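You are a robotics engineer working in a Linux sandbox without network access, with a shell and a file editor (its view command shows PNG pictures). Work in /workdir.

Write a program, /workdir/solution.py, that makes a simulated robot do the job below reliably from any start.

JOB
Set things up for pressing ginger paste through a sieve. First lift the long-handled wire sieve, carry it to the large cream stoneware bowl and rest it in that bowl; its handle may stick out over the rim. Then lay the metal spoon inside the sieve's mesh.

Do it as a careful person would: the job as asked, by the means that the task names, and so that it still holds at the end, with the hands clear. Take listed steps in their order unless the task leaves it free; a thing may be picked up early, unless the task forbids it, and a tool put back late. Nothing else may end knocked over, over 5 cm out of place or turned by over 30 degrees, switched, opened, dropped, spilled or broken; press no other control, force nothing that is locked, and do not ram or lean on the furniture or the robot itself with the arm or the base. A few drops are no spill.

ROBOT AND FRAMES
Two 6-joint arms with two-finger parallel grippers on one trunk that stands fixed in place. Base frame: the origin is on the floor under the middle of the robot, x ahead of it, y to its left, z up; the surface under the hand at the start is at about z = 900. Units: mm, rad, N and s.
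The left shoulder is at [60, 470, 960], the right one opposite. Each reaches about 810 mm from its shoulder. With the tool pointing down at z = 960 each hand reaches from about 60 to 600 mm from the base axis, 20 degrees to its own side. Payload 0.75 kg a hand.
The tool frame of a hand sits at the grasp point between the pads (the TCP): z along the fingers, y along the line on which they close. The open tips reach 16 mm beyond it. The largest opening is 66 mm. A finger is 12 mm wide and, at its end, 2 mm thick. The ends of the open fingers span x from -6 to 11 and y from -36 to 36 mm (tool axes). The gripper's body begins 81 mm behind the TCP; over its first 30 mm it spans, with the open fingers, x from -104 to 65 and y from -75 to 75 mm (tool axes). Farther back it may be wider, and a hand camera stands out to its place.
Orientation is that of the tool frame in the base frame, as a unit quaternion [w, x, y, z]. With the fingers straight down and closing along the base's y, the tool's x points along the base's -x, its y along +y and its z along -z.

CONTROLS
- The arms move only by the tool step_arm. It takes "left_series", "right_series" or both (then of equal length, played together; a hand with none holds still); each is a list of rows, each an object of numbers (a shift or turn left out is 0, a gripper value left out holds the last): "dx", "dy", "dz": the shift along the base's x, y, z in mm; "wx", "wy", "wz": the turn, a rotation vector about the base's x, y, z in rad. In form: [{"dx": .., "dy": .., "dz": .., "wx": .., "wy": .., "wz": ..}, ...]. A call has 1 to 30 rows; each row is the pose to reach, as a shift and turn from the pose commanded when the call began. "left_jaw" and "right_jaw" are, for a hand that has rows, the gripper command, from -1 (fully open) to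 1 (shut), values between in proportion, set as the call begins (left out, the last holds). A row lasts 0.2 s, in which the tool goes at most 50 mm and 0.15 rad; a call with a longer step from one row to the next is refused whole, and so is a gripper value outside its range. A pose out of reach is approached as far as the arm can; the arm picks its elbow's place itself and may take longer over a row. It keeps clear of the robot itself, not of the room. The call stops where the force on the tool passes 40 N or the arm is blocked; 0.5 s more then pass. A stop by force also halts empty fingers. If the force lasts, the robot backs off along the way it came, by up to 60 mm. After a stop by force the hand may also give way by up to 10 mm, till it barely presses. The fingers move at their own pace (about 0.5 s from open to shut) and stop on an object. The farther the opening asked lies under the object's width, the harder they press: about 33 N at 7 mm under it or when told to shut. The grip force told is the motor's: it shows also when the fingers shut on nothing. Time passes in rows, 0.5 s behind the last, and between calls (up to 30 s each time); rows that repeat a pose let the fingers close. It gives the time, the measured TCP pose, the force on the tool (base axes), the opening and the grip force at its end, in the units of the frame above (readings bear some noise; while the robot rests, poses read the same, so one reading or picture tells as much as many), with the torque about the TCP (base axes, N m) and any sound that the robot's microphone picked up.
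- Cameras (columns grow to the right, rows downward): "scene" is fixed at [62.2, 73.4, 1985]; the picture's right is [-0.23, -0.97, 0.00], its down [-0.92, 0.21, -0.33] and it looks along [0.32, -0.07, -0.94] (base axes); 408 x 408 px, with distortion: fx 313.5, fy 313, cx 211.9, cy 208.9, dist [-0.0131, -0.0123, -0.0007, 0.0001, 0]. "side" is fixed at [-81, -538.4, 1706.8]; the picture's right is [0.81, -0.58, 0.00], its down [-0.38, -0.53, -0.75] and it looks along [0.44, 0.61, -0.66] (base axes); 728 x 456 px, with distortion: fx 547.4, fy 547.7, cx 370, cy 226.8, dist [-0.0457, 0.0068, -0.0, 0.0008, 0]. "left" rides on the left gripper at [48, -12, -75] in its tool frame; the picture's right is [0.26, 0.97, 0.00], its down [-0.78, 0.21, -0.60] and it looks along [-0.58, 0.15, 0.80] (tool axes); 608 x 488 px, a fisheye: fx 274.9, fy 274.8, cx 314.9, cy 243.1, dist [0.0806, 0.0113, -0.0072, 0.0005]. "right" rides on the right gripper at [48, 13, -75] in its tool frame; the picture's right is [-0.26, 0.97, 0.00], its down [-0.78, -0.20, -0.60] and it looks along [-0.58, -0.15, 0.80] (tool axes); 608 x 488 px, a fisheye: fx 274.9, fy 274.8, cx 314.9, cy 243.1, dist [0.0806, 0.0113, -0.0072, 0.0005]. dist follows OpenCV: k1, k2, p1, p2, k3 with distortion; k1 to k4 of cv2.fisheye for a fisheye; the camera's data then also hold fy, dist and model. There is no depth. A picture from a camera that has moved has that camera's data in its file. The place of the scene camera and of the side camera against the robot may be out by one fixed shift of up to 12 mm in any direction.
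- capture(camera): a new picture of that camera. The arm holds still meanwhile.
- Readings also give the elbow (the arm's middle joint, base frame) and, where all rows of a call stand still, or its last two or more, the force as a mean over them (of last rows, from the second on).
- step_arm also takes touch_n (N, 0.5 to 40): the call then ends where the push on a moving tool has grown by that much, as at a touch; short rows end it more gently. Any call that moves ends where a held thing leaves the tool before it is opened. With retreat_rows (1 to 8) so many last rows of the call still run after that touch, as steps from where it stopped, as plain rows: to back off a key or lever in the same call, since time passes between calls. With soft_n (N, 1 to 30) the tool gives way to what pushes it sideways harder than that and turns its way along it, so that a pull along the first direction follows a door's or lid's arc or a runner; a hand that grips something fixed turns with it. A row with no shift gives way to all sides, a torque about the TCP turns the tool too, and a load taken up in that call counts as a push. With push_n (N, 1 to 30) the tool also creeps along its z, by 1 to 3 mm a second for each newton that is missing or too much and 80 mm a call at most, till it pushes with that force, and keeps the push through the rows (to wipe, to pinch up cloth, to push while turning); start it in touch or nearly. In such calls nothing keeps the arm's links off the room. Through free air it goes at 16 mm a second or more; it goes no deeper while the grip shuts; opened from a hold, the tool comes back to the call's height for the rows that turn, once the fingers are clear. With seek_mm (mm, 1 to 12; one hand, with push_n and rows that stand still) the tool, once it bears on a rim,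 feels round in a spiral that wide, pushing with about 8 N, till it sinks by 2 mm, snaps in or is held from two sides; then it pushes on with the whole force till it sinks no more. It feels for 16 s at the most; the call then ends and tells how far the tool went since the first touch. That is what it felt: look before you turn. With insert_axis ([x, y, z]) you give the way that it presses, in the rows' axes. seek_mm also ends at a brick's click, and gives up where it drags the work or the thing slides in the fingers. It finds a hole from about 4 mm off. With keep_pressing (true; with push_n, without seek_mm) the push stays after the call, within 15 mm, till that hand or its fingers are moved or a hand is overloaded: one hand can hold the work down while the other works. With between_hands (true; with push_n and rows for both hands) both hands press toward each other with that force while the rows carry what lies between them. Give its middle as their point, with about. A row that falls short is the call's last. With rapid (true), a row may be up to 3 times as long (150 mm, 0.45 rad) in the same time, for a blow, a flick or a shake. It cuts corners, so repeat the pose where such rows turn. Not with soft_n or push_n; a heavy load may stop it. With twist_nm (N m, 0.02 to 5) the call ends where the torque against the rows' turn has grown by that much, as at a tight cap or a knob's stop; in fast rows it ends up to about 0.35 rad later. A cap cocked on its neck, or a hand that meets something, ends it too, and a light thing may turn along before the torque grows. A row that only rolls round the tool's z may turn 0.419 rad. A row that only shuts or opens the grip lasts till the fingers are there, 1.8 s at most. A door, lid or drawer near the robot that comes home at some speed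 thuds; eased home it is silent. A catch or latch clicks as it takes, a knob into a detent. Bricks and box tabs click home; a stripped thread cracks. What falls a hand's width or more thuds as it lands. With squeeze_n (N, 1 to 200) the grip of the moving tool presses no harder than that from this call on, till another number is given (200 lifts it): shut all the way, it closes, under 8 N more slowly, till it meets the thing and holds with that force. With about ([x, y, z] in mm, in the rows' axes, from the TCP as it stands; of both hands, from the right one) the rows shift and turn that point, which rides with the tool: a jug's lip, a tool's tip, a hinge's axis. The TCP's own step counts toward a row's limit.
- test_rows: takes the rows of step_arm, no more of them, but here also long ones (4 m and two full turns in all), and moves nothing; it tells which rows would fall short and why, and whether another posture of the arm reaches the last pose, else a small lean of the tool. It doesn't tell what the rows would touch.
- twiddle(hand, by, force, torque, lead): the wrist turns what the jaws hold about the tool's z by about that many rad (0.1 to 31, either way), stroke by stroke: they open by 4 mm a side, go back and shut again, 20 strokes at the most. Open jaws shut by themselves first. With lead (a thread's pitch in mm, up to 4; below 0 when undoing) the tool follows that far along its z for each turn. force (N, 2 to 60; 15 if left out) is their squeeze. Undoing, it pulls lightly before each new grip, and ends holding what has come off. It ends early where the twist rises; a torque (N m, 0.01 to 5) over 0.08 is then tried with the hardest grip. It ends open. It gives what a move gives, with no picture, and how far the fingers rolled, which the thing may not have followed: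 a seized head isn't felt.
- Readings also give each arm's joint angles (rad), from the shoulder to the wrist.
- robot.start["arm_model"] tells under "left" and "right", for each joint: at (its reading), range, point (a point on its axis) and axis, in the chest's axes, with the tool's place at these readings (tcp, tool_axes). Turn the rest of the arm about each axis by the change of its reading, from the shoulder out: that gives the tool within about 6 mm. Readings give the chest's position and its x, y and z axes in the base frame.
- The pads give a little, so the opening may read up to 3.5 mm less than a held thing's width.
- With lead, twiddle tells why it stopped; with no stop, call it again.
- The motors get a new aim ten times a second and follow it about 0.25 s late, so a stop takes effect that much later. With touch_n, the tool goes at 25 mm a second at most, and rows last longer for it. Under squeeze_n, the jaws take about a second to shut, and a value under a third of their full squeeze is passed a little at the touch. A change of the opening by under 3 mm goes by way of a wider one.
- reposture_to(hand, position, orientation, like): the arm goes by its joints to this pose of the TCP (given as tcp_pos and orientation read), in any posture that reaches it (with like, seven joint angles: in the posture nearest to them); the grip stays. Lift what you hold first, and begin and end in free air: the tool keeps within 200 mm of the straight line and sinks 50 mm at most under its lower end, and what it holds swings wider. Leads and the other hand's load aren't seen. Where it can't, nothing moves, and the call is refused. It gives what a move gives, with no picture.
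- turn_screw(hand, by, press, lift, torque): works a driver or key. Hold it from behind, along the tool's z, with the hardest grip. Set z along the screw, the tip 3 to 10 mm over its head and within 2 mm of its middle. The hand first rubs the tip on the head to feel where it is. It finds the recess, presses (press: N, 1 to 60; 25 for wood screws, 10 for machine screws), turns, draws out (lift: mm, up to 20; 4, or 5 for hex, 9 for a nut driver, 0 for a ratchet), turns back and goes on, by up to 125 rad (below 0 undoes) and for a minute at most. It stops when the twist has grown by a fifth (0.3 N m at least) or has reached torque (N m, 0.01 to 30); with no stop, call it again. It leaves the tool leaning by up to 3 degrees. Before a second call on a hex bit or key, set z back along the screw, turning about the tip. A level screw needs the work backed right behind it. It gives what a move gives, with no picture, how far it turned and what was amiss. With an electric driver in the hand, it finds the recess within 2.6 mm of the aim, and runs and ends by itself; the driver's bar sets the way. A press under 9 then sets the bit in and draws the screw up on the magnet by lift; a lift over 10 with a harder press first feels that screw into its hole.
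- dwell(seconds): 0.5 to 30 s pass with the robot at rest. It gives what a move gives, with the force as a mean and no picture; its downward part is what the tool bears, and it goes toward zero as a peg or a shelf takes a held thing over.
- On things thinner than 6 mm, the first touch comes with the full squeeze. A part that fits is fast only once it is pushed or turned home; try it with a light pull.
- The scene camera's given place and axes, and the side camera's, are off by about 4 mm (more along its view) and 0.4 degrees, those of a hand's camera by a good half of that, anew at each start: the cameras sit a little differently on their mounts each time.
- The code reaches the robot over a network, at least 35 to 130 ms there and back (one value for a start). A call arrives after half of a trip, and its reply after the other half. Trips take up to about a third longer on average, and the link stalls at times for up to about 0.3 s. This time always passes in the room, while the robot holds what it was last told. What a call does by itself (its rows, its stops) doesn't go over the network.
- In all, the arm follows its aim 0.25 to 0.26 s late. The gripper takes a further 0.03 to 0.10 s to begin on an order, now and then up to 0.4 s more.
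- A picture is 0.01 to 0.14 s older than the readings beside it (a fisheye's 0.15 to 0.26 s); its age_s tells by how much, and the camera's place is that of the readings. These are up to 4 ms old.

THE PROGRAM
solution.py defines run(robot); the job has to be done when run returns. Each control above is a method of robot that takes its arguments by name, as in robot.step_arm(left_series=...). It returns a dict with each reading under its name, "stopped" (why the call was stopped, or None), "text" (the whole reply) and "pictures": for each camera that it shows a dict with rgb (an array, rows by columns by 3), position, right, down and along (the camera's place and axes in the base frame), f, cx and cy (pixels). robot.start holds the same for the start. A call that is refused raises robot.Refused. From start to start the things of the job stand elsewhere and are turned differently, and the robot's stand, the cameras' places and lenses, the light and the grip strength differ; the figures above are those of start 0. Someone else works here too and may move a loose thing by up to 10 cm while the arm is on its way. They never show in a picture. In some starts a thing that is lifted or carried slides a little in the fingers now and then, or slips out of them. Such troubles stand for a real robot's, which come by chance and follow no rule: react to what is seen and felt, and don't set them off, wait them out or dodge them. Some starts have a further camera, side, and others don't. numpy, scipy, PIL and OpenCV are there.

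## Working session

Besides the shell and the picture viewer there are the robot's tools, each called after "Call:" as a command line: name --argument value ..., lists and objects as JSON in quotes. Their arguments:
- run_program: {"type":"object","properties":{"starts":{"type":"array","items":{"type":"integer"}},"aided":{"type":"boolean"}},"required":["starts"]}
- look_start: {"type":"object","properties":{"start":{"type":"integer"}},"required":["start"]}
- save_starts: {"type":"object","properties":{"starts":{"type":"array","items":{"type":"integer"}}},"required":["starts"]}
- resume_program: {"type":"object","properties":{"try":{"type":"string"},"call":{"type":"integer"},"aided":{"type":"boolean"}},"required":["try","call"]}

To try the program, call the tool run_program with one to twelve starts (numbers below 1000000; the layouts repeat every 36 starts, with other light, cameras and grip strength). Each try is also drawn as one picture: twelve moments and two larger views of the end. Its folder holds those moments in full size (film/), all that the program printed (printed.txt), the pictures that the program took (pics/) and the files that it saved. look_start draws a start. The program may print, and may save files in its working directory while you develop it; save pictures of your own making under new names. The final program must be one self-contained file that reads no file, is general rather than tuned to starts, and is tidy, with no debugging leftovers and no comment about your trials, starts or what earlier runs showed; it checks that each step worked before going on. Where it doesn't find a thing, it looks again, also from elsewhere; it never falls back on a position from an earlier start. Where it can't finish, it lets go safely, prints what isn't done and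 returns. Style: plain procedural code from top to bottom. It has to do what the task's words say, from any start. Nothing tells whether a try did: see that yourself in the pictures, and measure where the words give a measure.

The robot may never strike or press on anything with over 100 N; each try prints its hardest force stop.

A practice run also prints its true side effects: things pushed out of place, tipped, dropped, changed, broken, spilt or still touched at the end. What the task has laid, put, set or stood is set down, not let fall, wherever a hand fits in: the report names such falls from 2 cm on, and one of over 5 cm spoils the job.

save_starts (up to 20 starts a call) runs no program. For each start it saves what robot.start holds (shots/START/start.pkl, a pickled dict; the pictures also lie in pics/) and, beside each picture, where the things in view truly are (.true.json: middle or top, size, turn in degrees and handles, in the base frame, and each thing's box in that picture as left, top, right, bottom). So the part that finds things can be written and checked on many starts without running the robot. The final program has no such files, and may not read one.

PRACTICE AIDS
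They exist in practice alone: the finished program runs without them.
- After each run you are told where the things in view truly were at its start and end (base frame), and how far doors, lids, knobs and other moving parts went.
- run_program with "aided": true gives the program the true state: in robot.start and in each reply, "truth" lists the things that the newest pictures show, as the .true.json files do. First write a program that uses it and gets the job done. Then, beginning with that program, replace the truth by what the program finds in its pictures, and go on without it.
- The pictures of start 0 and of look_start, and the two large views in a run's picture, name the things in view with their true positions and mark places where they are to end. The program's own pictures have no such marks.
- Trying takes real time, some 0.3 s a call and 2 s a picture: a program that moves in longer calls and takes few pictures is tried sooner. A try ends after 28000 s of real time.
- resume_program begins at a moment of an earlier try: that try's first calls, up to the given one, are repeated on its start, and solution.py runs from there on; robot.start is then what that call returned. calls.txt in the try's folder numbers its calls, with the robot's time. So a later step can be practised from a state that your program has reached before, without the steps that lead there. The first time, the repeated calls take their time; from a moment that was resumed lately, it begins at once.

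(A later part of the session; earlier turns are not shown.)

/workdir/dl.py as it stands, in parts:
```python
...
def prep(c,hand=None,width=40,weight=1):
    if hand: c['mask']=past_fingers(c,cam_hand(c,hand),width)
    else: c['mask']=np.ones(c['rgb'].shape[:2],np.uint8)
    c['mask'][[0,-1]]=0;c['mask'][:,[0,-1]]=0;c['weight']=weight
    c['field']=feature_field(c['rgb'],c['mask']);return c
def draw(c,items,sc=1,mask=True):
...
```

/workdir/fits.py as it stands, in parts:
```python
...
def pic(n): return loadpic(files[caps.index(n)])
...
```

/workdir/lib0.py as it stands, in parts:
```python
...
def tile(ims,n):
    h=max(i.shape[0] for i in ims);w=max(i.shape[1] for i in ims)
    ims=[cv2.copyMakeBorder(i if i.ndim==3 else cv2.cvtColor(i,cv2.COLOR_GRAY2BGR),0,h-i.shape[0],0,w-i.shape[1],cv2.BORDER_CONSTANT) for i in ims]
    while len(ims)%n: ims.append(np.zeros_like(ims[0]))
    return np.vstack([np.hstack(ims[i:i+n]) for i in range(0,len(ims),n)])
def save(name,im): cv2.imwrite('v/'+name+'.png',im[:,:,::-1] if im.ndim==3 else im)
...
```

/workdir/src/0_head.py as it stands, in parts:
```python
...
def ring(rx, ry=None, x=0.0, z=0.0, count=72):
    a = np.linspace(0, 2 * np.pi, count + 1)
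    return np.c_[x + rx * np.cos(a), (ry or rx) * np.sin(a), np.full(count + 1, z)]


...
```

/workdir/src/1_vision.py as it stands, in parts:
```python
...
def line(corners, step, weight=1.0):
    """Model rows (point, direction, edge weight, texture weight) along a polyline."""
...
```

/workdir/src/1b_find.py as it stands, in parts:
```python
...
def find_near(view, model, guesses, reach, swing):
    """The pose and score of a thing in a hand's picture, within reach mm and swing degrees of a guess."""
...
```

```bash
cd /workdir; cat src/3_move.py src/4_act.py src/debug.py
```

```text
# Moving

def hand_pose(job, hand):
    w, x, y, z = job["reading"][hand + "_orientation"]
    return posed(job["reading"][hand + "_tcp_pos"], Rot.from_quat([x, y, z, w]) * TOOL_DOWN)


def play(job, hand, poses, **options):
    """One call that takes the hand through the poses; False if it was stopped."""
    start = hand_pose(job, hand)
    shifts = np.c_[poses[:, :3] - start[:3], (turns(poses) * turns(start).inv()).as_rotvec()]
    rows = [dict(zip(("dx", "dy", "dz", "wx", "wy", "wz"), row.tolist())) for row in shifts]
    job["reading"] = job["robot"].step_arm(**{hand + "_series": rows}, **options)
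    return not job["reading"]["stopped"]


def glide(job, hand, goal, step=30, **options):
    """Move to the goal at about step mm a row; False if the move was stopped."""
    for _ in range(3):
        start = hand_pose(job, hand)
        trace = np.vstack([start, between(hand, start, goal, 20)])
        length = np.linalg.norm(np.diff(trace[:, :3], axis=0), axis=1).max()
        angle = (turns(trace[1:]) * turns(trace[:-1]).inv()).magnitude().max()
        count = int(20 * max(length, 300 * angle) / step) + 1
        poses = between(hand, start, goal, count)[:29]
        if not play(job, hand, np.vstack([poses, poses[-1]]), **options):
            return False
        if count <= 29:
            break
    return True


def settle(job, hand, goal, step=15, within=2.5):
    """Move to the goal and take up what the soft joints leave over."""
    for _ in range(3):
        if not glide(job, hand, goal, step):
            return False
        if np.linalg.norm(hand_pose(job, hand)[:3] - drawn_in(hand, goal[None])[0, :3]) < within:
            break
    return True


def set_jaws(job, hand, width, squeeze=200, rows=5):
    poses = np.tile(hand_pose(job, hand), (rows, 1))
    return play(job, hand, poses, squeeze_n=squeeze, **{hand + "_jaw": 1 - width / 33})


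def travel(job, hand, goal, tree, load=None):
    """Go to the goal over whatever stands in the way."""
    corners, _ = route(hand, hand_pose(job, hand), goal, tree, load)
    for corner in corners[:2]:
        if np.linalg.norm(corner[:3] - hand_pose(job, hand)[:3]) > 8 and not glide(job, hand, corner):
            return False
    return settle(job, hand, goal, 20)


def touch_down(job, hand, goal):
    """Lower the hand to about the goal, till it meets something; False if it met nothing."""
    if not settle(job, hand, raised(goal, 16), 10, 4):
        return False
    start = hand_pose(job, hand)
    play(job, hand, np.array([raised(start, -4 * row) for row in range(1, 12)]), touch_n=5)
    return bool(job["reading"]["stopped"])


def lift(job, hand, mm):
    return glide(job, hand, raised(hand_pose(job, hand), mm), 12)


def park(job, hand):
    """Raise the empty hand and take it aside, out of the cameras' sight lines."""
    lift(job, hand, max(1180 - hand_pose(job, hand)[2], 0))
    glide(job, hand, PARK[hand], 40, **{hand + "_jaw": -1})


# Looking

def picture(job, name):
    view = dict(job["robot"].capture(camera=name)["pictures"][name], weight=1.0)
    mask = np.pad(np.ones(np.subtract(view["rgb"].shape[:2], 2), np.uint8), 1)
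    if name in HANDS:
        mask &= past_fingers(view, hand_pose(job, name), job["reading"][name + "_grip_width"])
    return dict(view, field=feature_field(view["rgb"], mask))


def seek(job, finder, views, least):
    """The pose that the finder gives; where the views don't show the thing, the hands look from elsewhere."""
    pose, score = finder(views)
    for y, pitch in ((250, 20), (100, 35)):
        for hand, side in zip(HANDS, (-1, 1)):
            if score < least:
                glide(job, hand, np.array([350, side * y, 1200, -40 * side, pitch, 0.0]))
                pose, score = finder([picture(job, hand)])
                park(job, hand)
    return pose if score >= least else None


def beside(views, job, *names):
    """The views with the named things blanked out."""
    outlines = {"bowl": [np.r_[ring(136), ring(80, z=-125)]],
                "sieve": [np.r_[ring(94), ring(50, z=-70)], grid([-112, 244], [-18, 18], [0])]}
    for name in names:
        for outline in outlines[name]:
            views = without(views, placed(job[name], outline))
    return views


def survey(job):
    """With both hands parked, find bowl, sieve and clutter; gives the views with these blanked, or None."""
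    fixed = [picture(job, name) for name in job["robot"].start["pictures"] if name not in HANDS]
    job["bowl"] = seek(job, find_bowl, fixed, 0.55)
    if job["bowl"] is None:
        return None
    inside = find_sieve_in_bowl(fixed, job["bowl"])
    job["sieve"] = seek(job, lambda views: max(inside, find_sieve(beside(views, job, "bowl")), key=lambda fit: fit[1]),
                        fixed, 0.33)
    if job["sieve"] is None:
        return None
    marks = np.r_[shifted(BOWL_RIM, job["bowl"]), shifted(SIEVE_WIRE, job["sieve"])]
    views = beside(fixed + [aligned(picture(job, hand), marks) for hand in HANDS], job, "bowl", "sieve")
    job["clutter"] = np.zeros((0, 3))
    for name in ("reamer", "jar", "bottle", "pan", "tub", "tub"):
        pose, score = find_clutter(views, name)
        if score > 0.3:
            solid = placed(pose, CLUTTER[name][2])
            job["clutter"], views = np.r_[job["clutter"], solid], without(views, solid)
    return views[:len(fixed)]


def sight(job, hand, name, reach, swing):
    """Where the hand's camera sees the thing, near where it is thought to be; None if it isn't there."""
    model = {"bowl": BOWL_RIM, "sieve": SIEVE_WIRE, "spoon": SPOON}[name]
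    guesses = [job[name]]
    if name == "sieve" and in_bowl(job):
        model = np.r_[model, shifted(BOWL_RIM, chain(invert(job["sieve"]), job["bowl"]))]
    elif name == "sieve" and swing > 20:
        guesses = [np.r_[job[name][:2], COUNTER + z, job[name][3], pitch, 0] for z, pitch in ((80, -6.3), (87, -21))]
    pose, score = find_near(picture(job, hand), model, guesses, reach, swing * (name != "bowl"))
    return pose if score > 0.2 else None


def in_bowl(job):
    return apart(job["sieve"], job["bowl"]) < 45


def shift_all(job, name, seen):
    """Bring the places from the room's cameras into line with where a hand sees one of the things."""
    shift = (seen - job[name]) * [1, 1, 0, 0, 0, 0]
    for key in ("bowl", "sieve", "spoon"):
        job[key] = job[key] + shift
    job["clutter"] = job["clutter"] + shift[:3]


# Handling

def obstacles(job, name):
    return surroundings(job, "sieve") if name == "spoon" else surroundings(job)


def holds(job, hand, name):
    width = job["reading"][hand + "_grip_width"]
    return 16 < width < 34 if name == "sieve" else 0.8 < width < 42


def approach(job, name):
    """Plan the move and bring the hand over the thing; gives hand, its pose for the grip and the place to regrip."""
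    for _ in range(3):
        cost, hand, grip, via = plan_move(job, name)
        tree = surroundings(job, "sieve")
        for other in HANDS:
            if other != hand and apart(hand_pose(job, other), PARK[other]) > 50:
                park(job, other)
        lookouts = drawn_in(hand, np.array([raised(chain(chain(job[name], grip), [0, 0, back, 0, 0, 0]), up)
                                            for back, up in ((110, 0), (95, 30), (70, 60), (40, 90), (0, 110))]))
        lookout = lookouts[np.minimum(clearance(hand, lookouts, tree), 25).argmax()]
        if cost > 150 or not travel(job, hand, lookout, tree):
            return None
        seen = sight(job, hand, name, 120, 40)
        if seen is None:
            return None
        change = np.abs(wrap(seen - job[name]))
        if apart(seen, job[name]) < 40 and change[3] < 12 and change[4] < 9:
            break
        job[name] = seen
    else:
        return None
    for _ in range(2):
        shift_all(job, name, seen)
        job[name] = seen
        if not settle(job, hand, raised(chain(seen, grip), 42), 20):
            return None
        seen = sight(job, hand, name, 24, 8)
        if seen is None:
            return None
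        if apart(chain(seen, grip), chain(job[name], grip)) < 12:
            return hand, chain(seen, grip), grip, via
    return None


def pick_up(job, hand, name, goal, grip):
    """Shut the hand on the thing and lift it; True if it is held."""
    set_jaws(job, hand, 54 if name == "sieve" else 66 if grip[0] > 30 else 40, rows=2)
    if not (settle(job, hand, goal, 10) if name == "sieve" else touch_down(job, hand, goal)):
        return False
    set_jaws(job, hand, 0)
    return holds(job, hand, name) and lift(job, hand, 45) and holds(job, hand, name)


def load_of(name, grip):
    solid = SIEVE_SOLID if name == "sieve" else SPOON_SOLID
    return np.c_[placed(invert(grip), solid), solid[:, 3]]


def let_go(job, hand, name):
    set_jaws(job, hand, job["reading"][hand + "_grip_width"] + 22)
    lift(job, hand, 70)


def set_aside(job, hand, name, grip, place):
    """Set the held thing down on the counter."""
    goal = chain(place, grip)
    for _ in range(2):
        if holds(job, hand, name) and not travel(job, hand, raised(goal, 45), obstacles(job, name), load_of(name, grip)):
            lift(job, hand, 40)
        else:
            break
    if holds(job, hand, name):
        touch_down(job, hand, goal)
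    let_go(job, hand, name)


def lay_in(job, hand, name, grip):
    """Carry the held thing over its goal and lower it in; False if it didn't get there."""
    target = "bowl" if name == "sieve" else "sieve"
    for _ in range(3):
        cost, rest = plan_rest(job, name, hand, grip)
        goal = chain(rest, grip)
        if cost > 150 or not travel(job, hand, raised(goal, 110), obstacles(job, name), load_of(name, grip)):
            return False
        seen = sight(job, hand, target, 120, 12)
        if seen is None or not holds(job, hand, name):
            return False
        inside, moved = chain(invert(job[target]), goal), apart(seen, job[target]) > 25
        shift_all(job, target, seen)
        if not moved:
            break
    job[target] = seen
    if not settle(job, hand, raised(chain(seen, inside), 45), 15):
        return False
    seen = sight(job, hand, target, 24, 8)
    if seen is None or not holds(job, hand, name):
        return False
    goal = chain(seen, inside)
    job["laid"] = chain(goal, invert(grip))
    return touch_down(job, hand, goal) if name == "sieve" else settle(job, hand, goal, 8)


def move(job, name):
    """One go at the thing: to its goal, or to where it can be gripped better; True if it was let go at its goal."""
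    found = approach(job, name)
    if found is None:
        return None
    hand, goal, grip, via = found
    if not pick_up(job, hand, name, goal, grip):
        set_aside(job, hand, name, grip, job[name])
        return None
    grip = np.r_[grip[:3], 180 * round(grip[3] / 180), grip[4:]]
    if via is None and lay_in(job, hand, name, grip):
        let_go(job, hand, name)
        return hand
    set_aside(job, hand, name, grip, job[name] if via is None else via)
    return None


def run(robot):
    job = {"robot": robot, "reading": robot.start}
    for _ in range(8):
        for hand in HANDS:
            if apart(hand_pose(job, hand), PARK[hand]) > 30 or hand_pose(job, hand)[2] < 1220:
                park(job, hand)
        views = survey(job)
        if views is None:
            break
        if in_bowl(job) and job.get("done"):
            print("done")
            return
        job["spoon"] = seek(job, find_spoon, views, 0.2)
        if job["spoon"] is None:
            break
        job.setdefault("ground", np.array([job["bowl"], job["spoon"], chain(job["sieve"], [-60, 0, 0, 0, 0, 0]),
                                           chain(job["sieve"], [150, 0, 0, 0, 0, 0])])[:, :2])
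        if in_bowl(job):
            job["done"] = move(job, "spoon")
        else:
            move(job, "sieve")
    print("not done")


np.set_printoptions(suppress=True, precision=0, linewidth=200)
import io, time as _time
TR = {}
LOG = []
def log(*a):
    b = io.StringIO(); print(*a, file=b); LOG.append(' '.join(b.getvalue().split()).replace('[ ', '[').replace('. ', ' ').replace('.]', ']'))
    open('log.txt', 'w').write('\n'.join(LOG) + '\n')
def truth(n):
    k = {'bowl': 'stoneware mixing bowl'}.get(n, n); t = TR.get(k)
    if t is None: return np.zeros(6) * np.nan
    if n == 'bowl': return np.r_[t['centre'][:2], 1025, 0, 0, 0]
    m = np.array(t['centre']); v = np.array(t['handles'][0]) - m
    if n == 'sieve':
        p = np.r_[m + v, np.degrees(np.arctan2(v[1], v[0])), np.degrees(np.arctan2(v[2], np.hypot(v[0], v[1]))) - 7.9 - 6.3, 0]
        return chain(p, [-171, 0, 0, 0, 0, 0])
    return np.r_[m - [0, 0, 9], t['yaw'], np.degrees(np.arctan2(-v[2], np.hypot(v[0], v[1]))) - 2, t['tilt']]
def hook(name, after):
    f = globals()[name]
    def g(*a, **k):
        r = f(*a, **k); after(r, *a, **k); return r
    globals()[name] = g
def state(job, h):
    r = job['reading']; return 't%.0f %s %s w%.1f F%s' % (r['t'], h[0], hand_pose(job, h), r[h + '_grip_width'], np.array(r[h + '_force']))
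def on_play(r, job, h, poses, **k):
    if not r and not k.get('touch_n'): log('  STOP', state(job, h), 'goal', poses[-1], job['reading']['stopped'][:70])
    for l in job['reading']['text'].split('\n'):
        if 'sound' in l or 'heard' in l: log('  SOUND', l)
hook('play', on_play)
def on_settle(r, job, h, goal, *a, **k):
    e = hand_pose(job, h) - goal
    if np.linalg.norm(e[:3]) > 5: log('  short', wrap(e), 'of', goal)
hook('settle', on_settle)
hook('touch_down', lambda r, job, h, goal: log('  touch', r, state(job, h), 'dz %.0f' % (hand_pose(job, h) - goal)[2]))
hook('set_jaws', lambda r, job, h, w, **k: w == 0 and log('  shut', state(job, h)))
hook('route', lambda r, *a, **k: r[1] < 8 and log('  route room %.0f top %.0f' % (r[1], r[0][0][2])))
hook('plan_move', lambda r, job, n: log('PLAN', n, 'cost %.1f' % r[0], r[1], r[2], 'via', r[3]))
hook('plan_rest', lambda r, job, n, h, g: log(' rest cost %.1f' % r[0], r[1], 'hand', chain(r[1], g)))
LAST = {}
hook('find_near', lambda r, *a: LAST.update(near=r, view=a[0], model=a[1]))
def on_sight(r, job, h, n, *a):
    p, s = LAST['near']; log('  sight', n, '%.2f' % s, p, 'err', wrap(p - truth(n)), 'pic', LAST['pic'])
    np.savez('fit%d.npz' % LAST['pic'], pose=p, model=LAST['model'], cam=h)
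hook('sight', on_sight)
for _n, _k in (('find_bowl', 'bowl'), ('find_sieve', 'sieve'), ('find_sieve_in_bowl', 'sieve'), ('find_spoon', 'spoon')):
    hook(_n, lambda r, *a, n=_n, k=_k: LAST.setdefault('s', []).append('%s %.2f %s' % (n[5:], r[1], wrap(r[0] - truth(k))[[0, 1, 3, 4]] if r[1] > .2 else '')))
hook('find_clutter', lambda r, v, n: LAST.setdefault('s', []).append('%s %.1f%s' % (n[:3], r[1], r[0][:2])))
def flush(*a, **k):
    if LAST.get('s'): log('SURVEY', ' | '.join(LAST.pop('s')))
hook('survey', flush)
hook('seek', lambda r, job, f, *a: f is find_spoon and flush())
hook('let_go', lambda r, job, h, n: log('  let go', state(job, h)))
hook('lay_in', lambda r, job, h, n, g: log('  lay_in', r, state(job, h)))
hook('pick_up', lambda r, job, h, n, *a: log('  pick_up', r, state(job, h)))
class Spy:
    def __init__(s, r): s.r, s.start, s.Refused, s.n = r, r.start, r.Refused, 0
    def capture(s, **k):
        r = s.r.capture(**k); s.n += 1; LAST['pic'] = s.n
        for t in r.get('truth', []): TR[t['name']] = t
        return r
    def step_arm(s, **k): s.n += 1; return s.r.step_arm(**k)
_run = run
def run(robot):
    try: _run(Spy(robot))
    finally: log('END sieve', truth('sieve'), 'spoon', truth('spoon'), 'bowl', truth('bowl')[:2])
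```

```bash
cd /workdir; cat fits.py dl.py; ls; ls runs | tail -20
```

```text
from dl import *
run=glob.glob(f'runs/{sys.argv[1]}*')[0];ims=[]
caps=[int(l.split()[0]) for l in open(run+'/calls.txt') if 'capture' in l]
files=[f for f in sorted(glob.glob(run+'/pics/*.png')) if '/000_' not in f]
def pic(n): return loadpic(files[caps.index(n)])
if __name__=='__main__':
  for n in eval(sys.argv[2]):
    c=pic(n);items=[]
    if os.path.exists(f'{run}/fit{n}.npz'):
        z=np.load(f'{run}/fit{n}.npz');items=[(z['model'],z['pose'])]
    ims.append(label(draw(c,items,float(sys.argv[4]) if len(sys.argv)>4 else 1),str(n)))
  save('a',tile(ims,int(sys.argv[3])))
import sys,time,re,json,glob,os
exec(''.join(open(f'/workdir/src/{n}.py').read() for n in('0_head','1_vision','1b_find','2_plan')))
from lib0 import load,tile,save,loadpic
cv2.setNumThreads(1)
np.set_printoptions(suppress=True,precision=1,linewidth=190)
MOUNT={'right':([48,13,-75],[-0.26,0.97,0],[-0.58,-0.15,0.80]),'left':([48,-12,-75],[0.26,0.97,0],[-0.58,0.15,0.80])}
def cam_hand(c,hand):
    p,r,a=[np.array(v,float) for v in MOUNT[hand]]
    R=Rot.align_vectors([c['right'],c['along']],[r,a])[0]
    return posed(c['position']-R.apply(p),R*TOOL_DOWN)
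def prep(c,hand=None,width=40,weight=1):
    if hand: c['mask']=past_fingers(c,cam_hand(c,hand),width)
    else: c['mask']=np.ones(c['rgb'].shape[:2],np.uint8)
    c['mask'][[0,-1]]=0;c['mask'][:,[0,-1]]=0;c['weight']=weight
    c['field']=feature_field(c['rgb'],c['mask']);return c
def draw(c,items,sc=1,mask=True):
    im=c['rgb'].copy()
    if mask and 'mask' in c: im[(cv2.dilate(c['mask'],np.ones((3,3)))-c['mask'])>0]=(0,160,255)
    im=cv2.resize(im,None,fx=sc,fy=sc,interpolation=cv2.INTER_CUBIC if sc>1 else cv2.INTER_AREA).copy()
    for model,pose in items:
        if pose is None: continue
        u,v=project(c,placed(pose,model))
        for a,b,w in zip(u,v,model[:,6]+model[:,7] if model.shape[1]>6 else np.ones(len(u))): cv2.circle(im,(int((a+.5)*sc),int((b+.5)*sc)),1,(0,255,0) if w>0 else (255,0,0),-1)
    return im
def label(im,t):
    cv2.putText(im,t,(4,16),0,0.5,(0,0,0),3);cv2.putText(im,t,(4,16),0,0.5,(255,255,0),1);return im
build.sh
dev.py
dl.py
fit1.py
fits.py
lib0.py
pics
runs
sheet.py
shots
solution.py
src
start0
summary.txt
t_arm.py
t_bowl.py
t_bowl2.py
t_col.py
t_find.py
t_fv.py
t_hard.py
t_plan.py
t_plan2.py
t_plan3.py
t_plan4.py
t_scene.py
t_shape.py
t_spoon.py
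t_spoonshape.py
t_v1.py
t_v2.py
t_v3.py
t_v4.py
t_x.py
v
vision.py
003_start2
004_start2
005_start20
006_start2
007_start2
008_start2
009_start2
012_start72
012_start73
012_start74
012_start75
012_start76
012_start77
012_start78
012_start79
012_start80
012_start81
012_start82
012_start83
013_start5
```

```bash
cd /workdir; cat runs/013_start5/log.txt | cut -c1-220 | head -70; cat summary.txt | head -40 | cut -c1-260; cat t_bowl2.py; python fits.py 013 "[12,27,30]" 3 1
```

```text
SURVEY bowl 1.53 [-4 4 0 0] | sieve_in_bowl 0.43 [84 -162 16 22] | sieve 1.08 [-4 -0 -1 -0] | rea 1.5[519 -335] | jar 0.4[636 -256] | bot 0.4[678 -187] | pan 1.1[655 147] | tub 1.0[418 -528] | tub 0.3[811 -238]
SURVEY spoon 0.44 [-3 1 7 -0]
PLAN sieve cost 0.7 right [116 0 0 180 19 0] via None
sight sieve 0.44 [342 -166 975 -90 -8 -3] err [-8 2 -5 -0 -2 -3] pic 12
sight sieve 0.36 [347 -161 976 -90 -8 -2] err [-3 7 -4 0 -2 -2] pic 16
shut t43 r [348 -275 959 90 27 2] w21.6 F[4 -1 8]
pick_up True t44 r [345 -276 989 89 26 4] w21.6 F[-1 1 -12]
rest cost 0.4 [387 67 1000 -120 16 0] hand [331 -30 1031 60 3 -0]
short [1 1 -6 -0 13 -0] of [331 -30 1141 60 3 -0]
sight bowl 0.33 [398 59 1016 0 3 0] err [-2 -11 -9 0 3 0] pic 27
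sight bowl 0.20 [401 59 1004 0 5 2] err [1 -11 -21 0 5 2] pic 30
STOP t61 r [339 -48 1041 61 10 -3] w21.6 F[4 6 5] goal [339 -48 1017 60 8 -3] stopped in row 4 (right hand): the force on the tool passed its limit
short [-0 -1 23 0 3 -0] of [339 -48 1017 60 8 -3]
touch False t61 r [339 -48 1041 61 10 -3] w21.6 F[4 6 5] dz 39
lay_in False t61 r [339 -48 1041 61 10 -3] w21.6 F[4 6 5]
touch True t75 r [347 -298 959 88 27 4] w21.6 F[-7 -2 -6] dz 1
let go t79 r [347 -298 1022 88 27 5] w43.5 F[-1 0 -9]
SURVEY bowl 1.53 [-4 4 0 0] | sieve_in_bowl 0.41 [90 -137 16 22] | sieve 1.12 [-3 -0 -1 -0] | rea 1.5[519 -342] | jar 0.5[637 -255] | bot 0.4[678 -189] | pan 1.2[655 155] | tub 1.0[413 -532] | tub 0.3[813 -244]
SURVEY spoon 0.44 [-3 2 6 -0]
PLAN sieve cost 0.7 right [116 0 0 180 19 0] via None
sight sieve 0.43 [339 -188 974 -90 -8 -3] err [-6 3 -5 -0 -2 -3] pic 52
sight sieve 0.35 [340 -186 977 -89 -8 -3] err [-5 5 -2 1 -1 -3] pic 55
shut t120 r [344 -302 963 90 27 3] w22.5 F[1 -0 4]
pick_up True t121 r [342 -302 994 89 26 5] w22.5 F[0 -1 -11]
rest cost 0.4 [387 67 1000 -120 16 0] hand [331 -30 1031 60 3 -0]
short [2 4 -11 0 13 -0] of [331 -30 1141 60 3 -0]
sight bowl 0.34 [398 56 1011 0 0 -1] err [-2 -14 -14 0 0 -1] pic 65
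sight bowl 0.18 [401 58 1009 0 2 3] err [1 -12 -16 0 2 3] pic 69
lay_in False t135 r [338 -51 1064 60 3 -0] w22.5 F[-14 -24 -15]
touch True t149 r [343 -323 961 88 28 4] w22.5 F[-4 0 -6] dz 4
let go t153 r [344 -323 1026 87 27 6] w44.4 F[0 -1 -10]
SURVEY bowl 1.54 [-4 4 0 0] | sieve_in_bowl 0.41 [87 -46 83 22] | sieve 1.13 [-3 1 -1 -0] | rea 1.4[519 -344] | jar 0.4[638 -257] | bot 0.4[679 -188] | pan 1.1[654 156] | tub 0.9[403 -526] | tub 0.3[816 -249]
SURVEY spoon 0.43 [-3 1 6 -0]
PLAN sieve cost 1.1 right [116 0 0 180 16 0] via None
sight sieve 0.44 [336 -207 975 -91 -9 -2] err [-8 4 -5 0 -2 -2] pic 89
sight sieve 0.36 [342 -202 976 -91 -8 -3] err [-2 9 -4 0 -2 -3] pic 92
shut t194 r [340 -316 958 88 24 4] w21.3 F[2 0 6]
pick_up True t195 r [339 -316 990 88 24 6] w21.3 F[-0 -0 -11]
rest cost 0.6 [386 67 1000 -120 16 0] hand [331 -30 1031 60 0 -0]
route room 4 top 1181
short [3 4 -14 -0 16 -0] of [331 -30 1141 60 0 -0]
sight bowl 0.32 [394 59 1019 -0 3 -1] err [-6 -11 -6 -0 3 -1] pic 103
sight bowl 0.15 [405 56 992 0 3 -6] err [5 -14 -33 0 3 -6] pic 107
lay_in False t210 r [332 -48 1067 60 0 -4] w21.3 F[-13 -21 -13]
route room 1 top 1187
touch True t225 r [336 -338 956 88 25 2] w21.0 F[-6 -1 -5] dz -1
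let go t230 r [336 -338 1020 88 24 4] w43.2 F[0 1 -8]
SURVEY bowl 1.54 [-4 4 0 0] | sieve_in_bowl 0.41 [87 -25 83 22] | sieve 1.25 [-4 -1 -0 -0] | rea 1.4[520 -344] | jar 0.4[640 -258] | bot 0.4[679 -187] | pan 1.1[655 156] | tub 0.9[414 -533] | tub 0.3[816 -250]
SURVEY spoon 0.43 [-1 0 6 -0]
PLAN sieve cost 1.6 right [116 0 0 180 16 0] via None
route room -200 top 1257
sight sieve 0.45 [330 -230 976 -91 -8 -2] err [-9 3 -4 0 -1 -2] pic 127
sight sieve 0.35 [337 -224 976 -91 -8 -2] err [-2 9 -3 0 -2 -2] pic 131
shut t271 r [336 -339 959 88 24 2] w21.3 F[-2 -3 3]
pick_up True t273 r [332 -339 991 87 24 4] w21.3 F[0 0 -11]
rest cost 0.6 [386 68 1000 -120 16 0] hand [330 -29 1031 60 0 -0]
route room -1 top 1181
short [2 3 -11 -0 16 -0] of [330 -29 1141 60 0 -0]
sight bowl 0.33 [398 57 1016 0 2 2] err [-2 -13 -9 0 2 2] pic 142
sight bowl 0.18 [402 61 1000 0 6 5] err [2 -9 -25 0 6 5] pic 146
lay_in False t288 r [337 -50 1061 60 3 -1] w21.3 F[-15 -23 -14]
route room 0 top 1181
touch True t301 r [334 -363 955 88 24 3] w21.3 F[-10 -0 -8] dz -5
let go t305 r [336 -363 1021 88 24 4] w43.2 F[-1 1 -9]
SURVEY bowl 1.55 [-4 4 0 0] | sieve_in_bowl 0.41 [89 -4 83 22] | sieve 1.26 [-4 0 -0 -0] | rea 1.4[520 -344] | jar 0.4[638 -257] | bot 0.4[679 -188] | pan 1.0[654 147] | tub 0.9[416 -533] | tub 0.3[327 206]
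SURVEY spoon 0.43 [-3 2 7 -0]
PLAN sieve cost 2.9 right [116 0 0 180 -14 0] via [388 -158 980 -136 -6 0]
route room -200 top 1255
sight sieve 0.51 [333 -258 969 -92 -12 -3] err [-4 -3 -11 -1 -6 -3] pic 164
sight sieve 0.30 [335 -250 970 -90 -12 -1] err [-2 5 -10 1 -6 -1] pic 166
0 ['scene', 'right', 'left', 'side'] [  62.2   73.4 1985. ] (408, 408, 3) 313.5 [300.3, 470.3, 1157.6] [300.6, -470.5, 1158.0] [-0.0, 0.1, 960.2]
     sieve [339.0, -202.0, 946.0] [347.0, 170.0, 93.0] -87.0 0 [900.0, 993.0] [[344.0, -310.0, 961.0]]
     stonew [357.0, 147.0, 962.0] [260.0, 256.0, 125.0] -174.0 0 [900.0, 1025.0] None
     spoon [587.0, -62.0, 909.0] [189.0, 39.0, 18.0] 19.0 0 [900.0, 918.0] [[562.0, -71.0, 908.0]]
1 ['scene', 'right', 'left', 'side'] [ 411.4  -71.2 2026.8] (408, 408, 3) 509.0 [300.3, 470.4, 1158.4] [276.5, -221.7, 1212.3] [-0.0, 0.1, 959.7]
     sieve [350.0, -230.0, 946.0] [347.0, 170.0, 93.0] -90.0 0 [900.0, 993.0] [[350.0, -338.0, 961.0]]
     stonew [400.0, 70.0, 962.0] [260.0, 256.0, 125.0] -90.0 0 [900.0, 1025.0] None
     spoon [579.0, -81.0, 909.0] [189.0, 39.0, 18.0] -94.0 0 [900.0, 918.0] [[581.0, -55.0, 908.0]]
2 ['scene', 'right', 'left', 'side'] [ 353.7   76.4 2044.2] (408, 408, 3) 556.6 [300.5, 469.9, 1158.2] [300.0, -470.0, 1158.4] [-0.0, -0.1, 959.9]
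     sieve [400.0, -180.0, 946.0] [347.0, 170.0, 93.0] -90.0 0 [900.0, 993.0] [[400.0, -288.0, 961.0]]
     stonew [450.0, 120.0, 962.0] [260.0, 256.0, 125.0] -90.0 0 [900.0, 1025.0] None
     spoon [569.0, -116.0, 909.0] [189.0, 39.0, 18.0] 63.0 0 [900.0, 918.0] [[557.0, -140.0, 908.0]]
3 ['scene', 'right', 'left', 'side'] [ 601.4 -338.2 1996.9] (408, 408, 3) 419.8 [278.6, 219.0, 1212.6] [300.6, -470.3, 1158.5] [-0.1, -0.0, 959.9]
     sieve [450.0, -30.0, 946.0] [347.0, 170.0, 93.0] -90.0 0 [900.0, 993.0] [[450.0, -138.0, 961.0]]
     stonew [450.0, 309.0, 962.0] [260.0, 256.0, 125.0] -83.0 0 [900.0, 1025.0] None
     spoon [630.0, 70.0, 909.0] [189.0, 39.0, 18.0] 0.0 0 [900.0, 918.0] [[604.0, 70.0, 908.0]]
4 ['scene', 'right', 'left', 'side'] [ 451.9  154.9 2023.6] (408, 408, 3) 487.0 [299.7, 469.8, 1158.3] [262.9, -237.8, 1212.8] [0.2, 0.1, 960.0]
     sieve [350.0, -230.0, 946.0] [347.0, 170.0, 93.0] -90.0 0 [900.0, 993.0] [[350.0, -338.0, 961.0]]
     stonew [367.0, 115.0, 962.0] [260.0, 256.0, 125.0] 172.0 0 [900.0, 1025.0] None
     spoon [515.0, -140.0, 909.0] [189.0, 39.0, 18.0] -74.0 0 [900.0, 918.0] [[508.0, -115.0, 908.0]]
5 ['scene', 'right', 'left', 'side'] [ 490.6  132.1 2018.9] (408, 408, 3) 529.9 [300.4, 469.6, 1158.0] [282.5, -213.3, 1212.5] [0.2, 0.1, 960.1]
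     sieve [350.0, -230.0, 946.0] [347.0, 170.0, 93.0] -90.0 0 [900.0, 993.0] [[350.0, -338.0, 961.0]]
     stonew [400.0, 70.0, 962.0] [260.0, 256.0, 125.0] -90.0 0 [900.0, 1025.0] None
     spoon [582.0, -112.0, 909.0] [189.0, 39.0, 18.0] 180.0 0 [900.0, 918.0] [[608.0, -112.0, 908.0]]
6 ['scene', 'right', 'left', 'side'] [ 336.3  194.4 2034.4] (408, 408, 3) 556.6 [300.2, 469.8, 1158.0] [264.4, -236.1, 1212.7] [-0.1, 0.1, 960.0]
     sieve [400.0, -280.0, 946.0] [347.0, 170.0, 93.0] -90.0 0 [900.0, 993.0] [[400.0, -388.0, 961.0]]
     stonew [450.0, 20.0, 962.0] [260.0, 256.0, 125.0] -90.0 0 [900.0, 1025.0] None
     spoon [647.0, -118.0, 909.0] [189.0, 39.0, 18.0] 85.0 0 [900.0, 918.0] [[645.0, -144.0, 908.0]]
7 ['scene', 'right', 'left', 'side'] [ 490.3  185.9 2011.6] (408, 408, 3) 470.1 [300.6, 469.7, 1158.2] [297.5, -192.6, 1212.2] [-0.0, 0.1, 960.1]
     sieve [350.0, -230.0, 946.0] [347.0, 170.0, 93.0] -90.0 0 [900.0, 993.0] [[350.0, -338.0, 961.0]]
     stonew [360.0, 114.0, 962.0] [260.0, 256.0, 125.0] -86.0 0 [900.0, 1025.0] None
     spoon [585.0, -90.0, 909.0] [189.0, 39.0, 18.0] -75.0 0 [900.0, 918.0] [[578.0, -65.0, 908.0]]
8 ['scene', 'right', 'left', 'side'] [ 316.3  101.6 2027.6] (408, 408, 3) 486.3 [300.0, 470.5, 1158.3] [293.0, -200.9, 1212.7] [-0.0, 0.1, 960.0]
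     sieve [350.0, -230.0, 946.0] [347.0, 170.0, 93.0] -90.0 0 [900.0, 993.0] [[350.0, -338.0, 961.0]]
     stonew [375.0, 138.0, 962.0] [260.0, 256.0, 125.0] 83.0 0 [900.0, 1025.0] None
     spoon [592.0, -68.0, 909.0] [189.0, 39.0, 18.0] 78.0 0 [900.0, 918.0] [[587.0, -94.0, 908.0]]
9 ['scene', 'right', 'left', 'side'] [ 470.7  257.6 2014.6] (408, 408, 3) 530.1 [300.4, 470.1, 1158.1] [277.9, -313.0, 1237.8] [-0.2, -0.0, 959.9]
     sieve [350.0, -280.0, 946.0] [347.0, 170.0, 93.0] -90.0 0 [900.0, 993.0] [[350.0, -388.0, 961.0]]
     stonew [400.0, 20.0, 962.0] [260.0, 256.0, 125.0] -90.0 0 [900.0, 1025.0] None
     spoon [588.0, -164.0, 909.0] [189.0, 39.0, 18.0] 179.0 0 [900.0, 918.0] [[614.0, -165.0, 908.0]]
import sys;sys.argv=['', '013']
from fits import *
b=np.array([400,70,1025,0,0,0.])
ims=[]
for n,w in((12,66),(27,22),(30,22)):
    v=prep(pic(n),'right',w)
    if n==12: v=aligned(v,np.r_[shifted(SIEVE_WIRE,np.array([350,-167,980,-90,-6.3,0])),shifted(BOWL_RIM,b)]);p=b
    else: p=b+[-4,4,-4,0,0,0]
    for M in (np.r_[line(ring(128,z=-2),9),line(ring(126,z=-26),9),line(ring(120,z=-1),9),line(ring(58,z=-112),9)],):
        q,sc=refine([v],M,p,[4,4,4,0,2,2],(3,2,1),(p,[50,50,5,30,3.5,3.5]));print(n,q,sc)
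        im=draw(v,[(M,q)],2.2,False)
        ims.append(im[400:800,450:1000] if n==12 else im[50:720,300:1200])
save('a',tile(ims,2))
```

View /workdir/start0/pics/000_side.png

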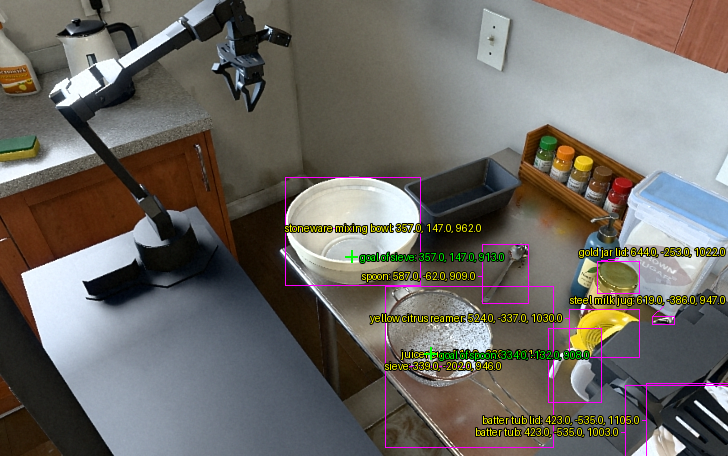

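View /workdir/v/a.png

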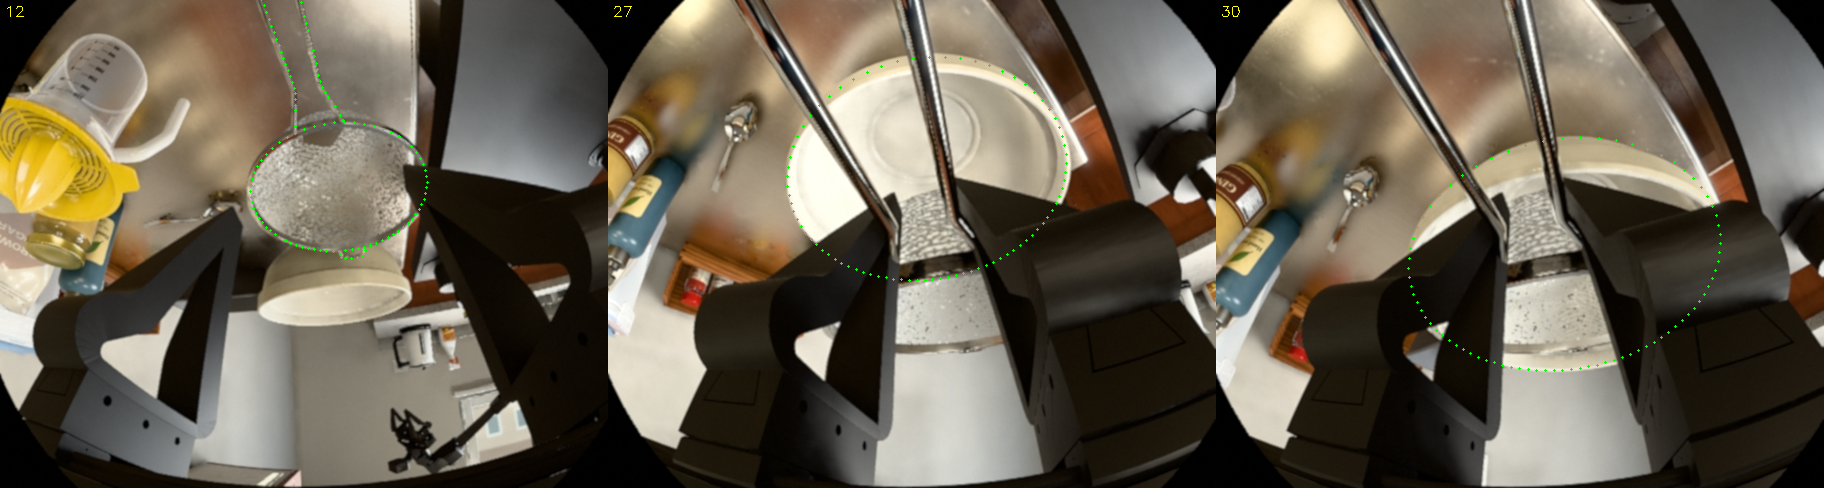

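```bash
cd /workdir
cat > t_bowl3.py <<'E'
import sys;sys.argv=['', '013']
from fits import *
def outline(eye,rings):
    rows=np.array([line(ring(r,z=z),2*np.pi*r/80) for r,z in rings])
    out=rows[0,:,:2]/np.linalg.norm(rows[0,:,:2],axis=1,keepdims=True)
    seen=(rows[...,:2]-eye[:2])/(eye[2]-rows[...,2:3])
    return rows[(seen*out).sum(-1).argmax(0),np.arange(80)]
b=np.array([400,70,1025,0,0,0.])
ims=[]
for rings in (((128,-2),(124,-26)),((128,-2),(126,-26)),((127,-2),(124,-24)),((127,-2),(127,-22))):
  print(rings)
  for n in (27,65,103,142,30,69):
    v=prep(pic(n),'right',22)
    p=b+[-4,4,0,0,0,0]
    M=outline(v['position']-p[:3],rings)
    q,sc=find_near(v,M,[p],60,0);print(n,q-b,'%.2f'%sc)
    if n in(27,30) and len(ims)<2: ims.append(draw(v,[(M,q)],2.2,False)[50:720,300:1200])
save('a',tile(ims,2))
E
OMP_NUM_THREADS=1 python t_bowl3.py
```

```text
((128, -2), (124, -26))
27 [-1.6 -9.6 -6.2 -0.   1.4 -0.2] 0.34
65 [ -1.4 -11.5  -9.9  -0.   -0.5  -1.9] 0.34
103 [-4.4 -9.  -5.7  0.   2.8 -1.7] 0.32
142 [ -1.1 -12.   -8.   -0.    2.3   1.7] 0.35
30 [ -1.9 -14.   -0.8  -0.   -1.6  -1.9] 0.19
69 [  1.  -10.1 -12.4   0.    2.    1.6] 0.18
((128, -2), (126, -26))
27 [ -1.6 -10.1  -7.1  -0.    1.5   0.4] 0.33
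65 [ -0.9  -9.4 -10.8  -0.   -0.6  -2.3] 0.35
103 [-1.6 -8.7 -7.3  0.   2.7 -1.6] 0.31
142 [ -0.9 -10.1  -7.4   0.    1.8   0.4] 0.33
30 [  0.4 -11.8  -3.   -0.   -1.6  -1.1] 0.20
69 [  1.2 -10.3  -6.3  -0.   -2.8   2.7] 0.18
((127, -2), (124, -24))
27 [ -2.5 -12.4  -7.2  -0.    2.4   1. ] 0.33
65 [ -2.1 -11.9  -9.3  -0.   -0.4  -1.7] 0.35
103 [ -5.  -10.   -4.3  -0.    2.7  -1.7] 0.32
142 [ -2.1 -12.6  -6.7   0.    2.4   1.3] 0.33
30 [ -2.1 -14.3  -1.5   0.   -1.2  -1.4] 0.19
69 [ -0.7 -12.4  -5.6   0.   -2.3   2.7] 0.18
((127, -2), (127, -22))
27 [ -1.5 -11.1  -5.3   0.    1.3  -0.1] 0.32
65 [ -1.2 -10.4  -7.9  -0.   -0.4  -3.1] 0.35
103 [ -1.5 -10.6  -2.7  -0.    0.4   0.7] 0.32
142 [ -1.2 -10.8  -2.9  -0.   -0.2   0.5] 0.34
30 [  0.4 -10.8  -5.9   0.   -0.1  -1. ] 0.20
69 [  2.7  -7.9 -13.9   0.    1.2   3.2] 0.19
```

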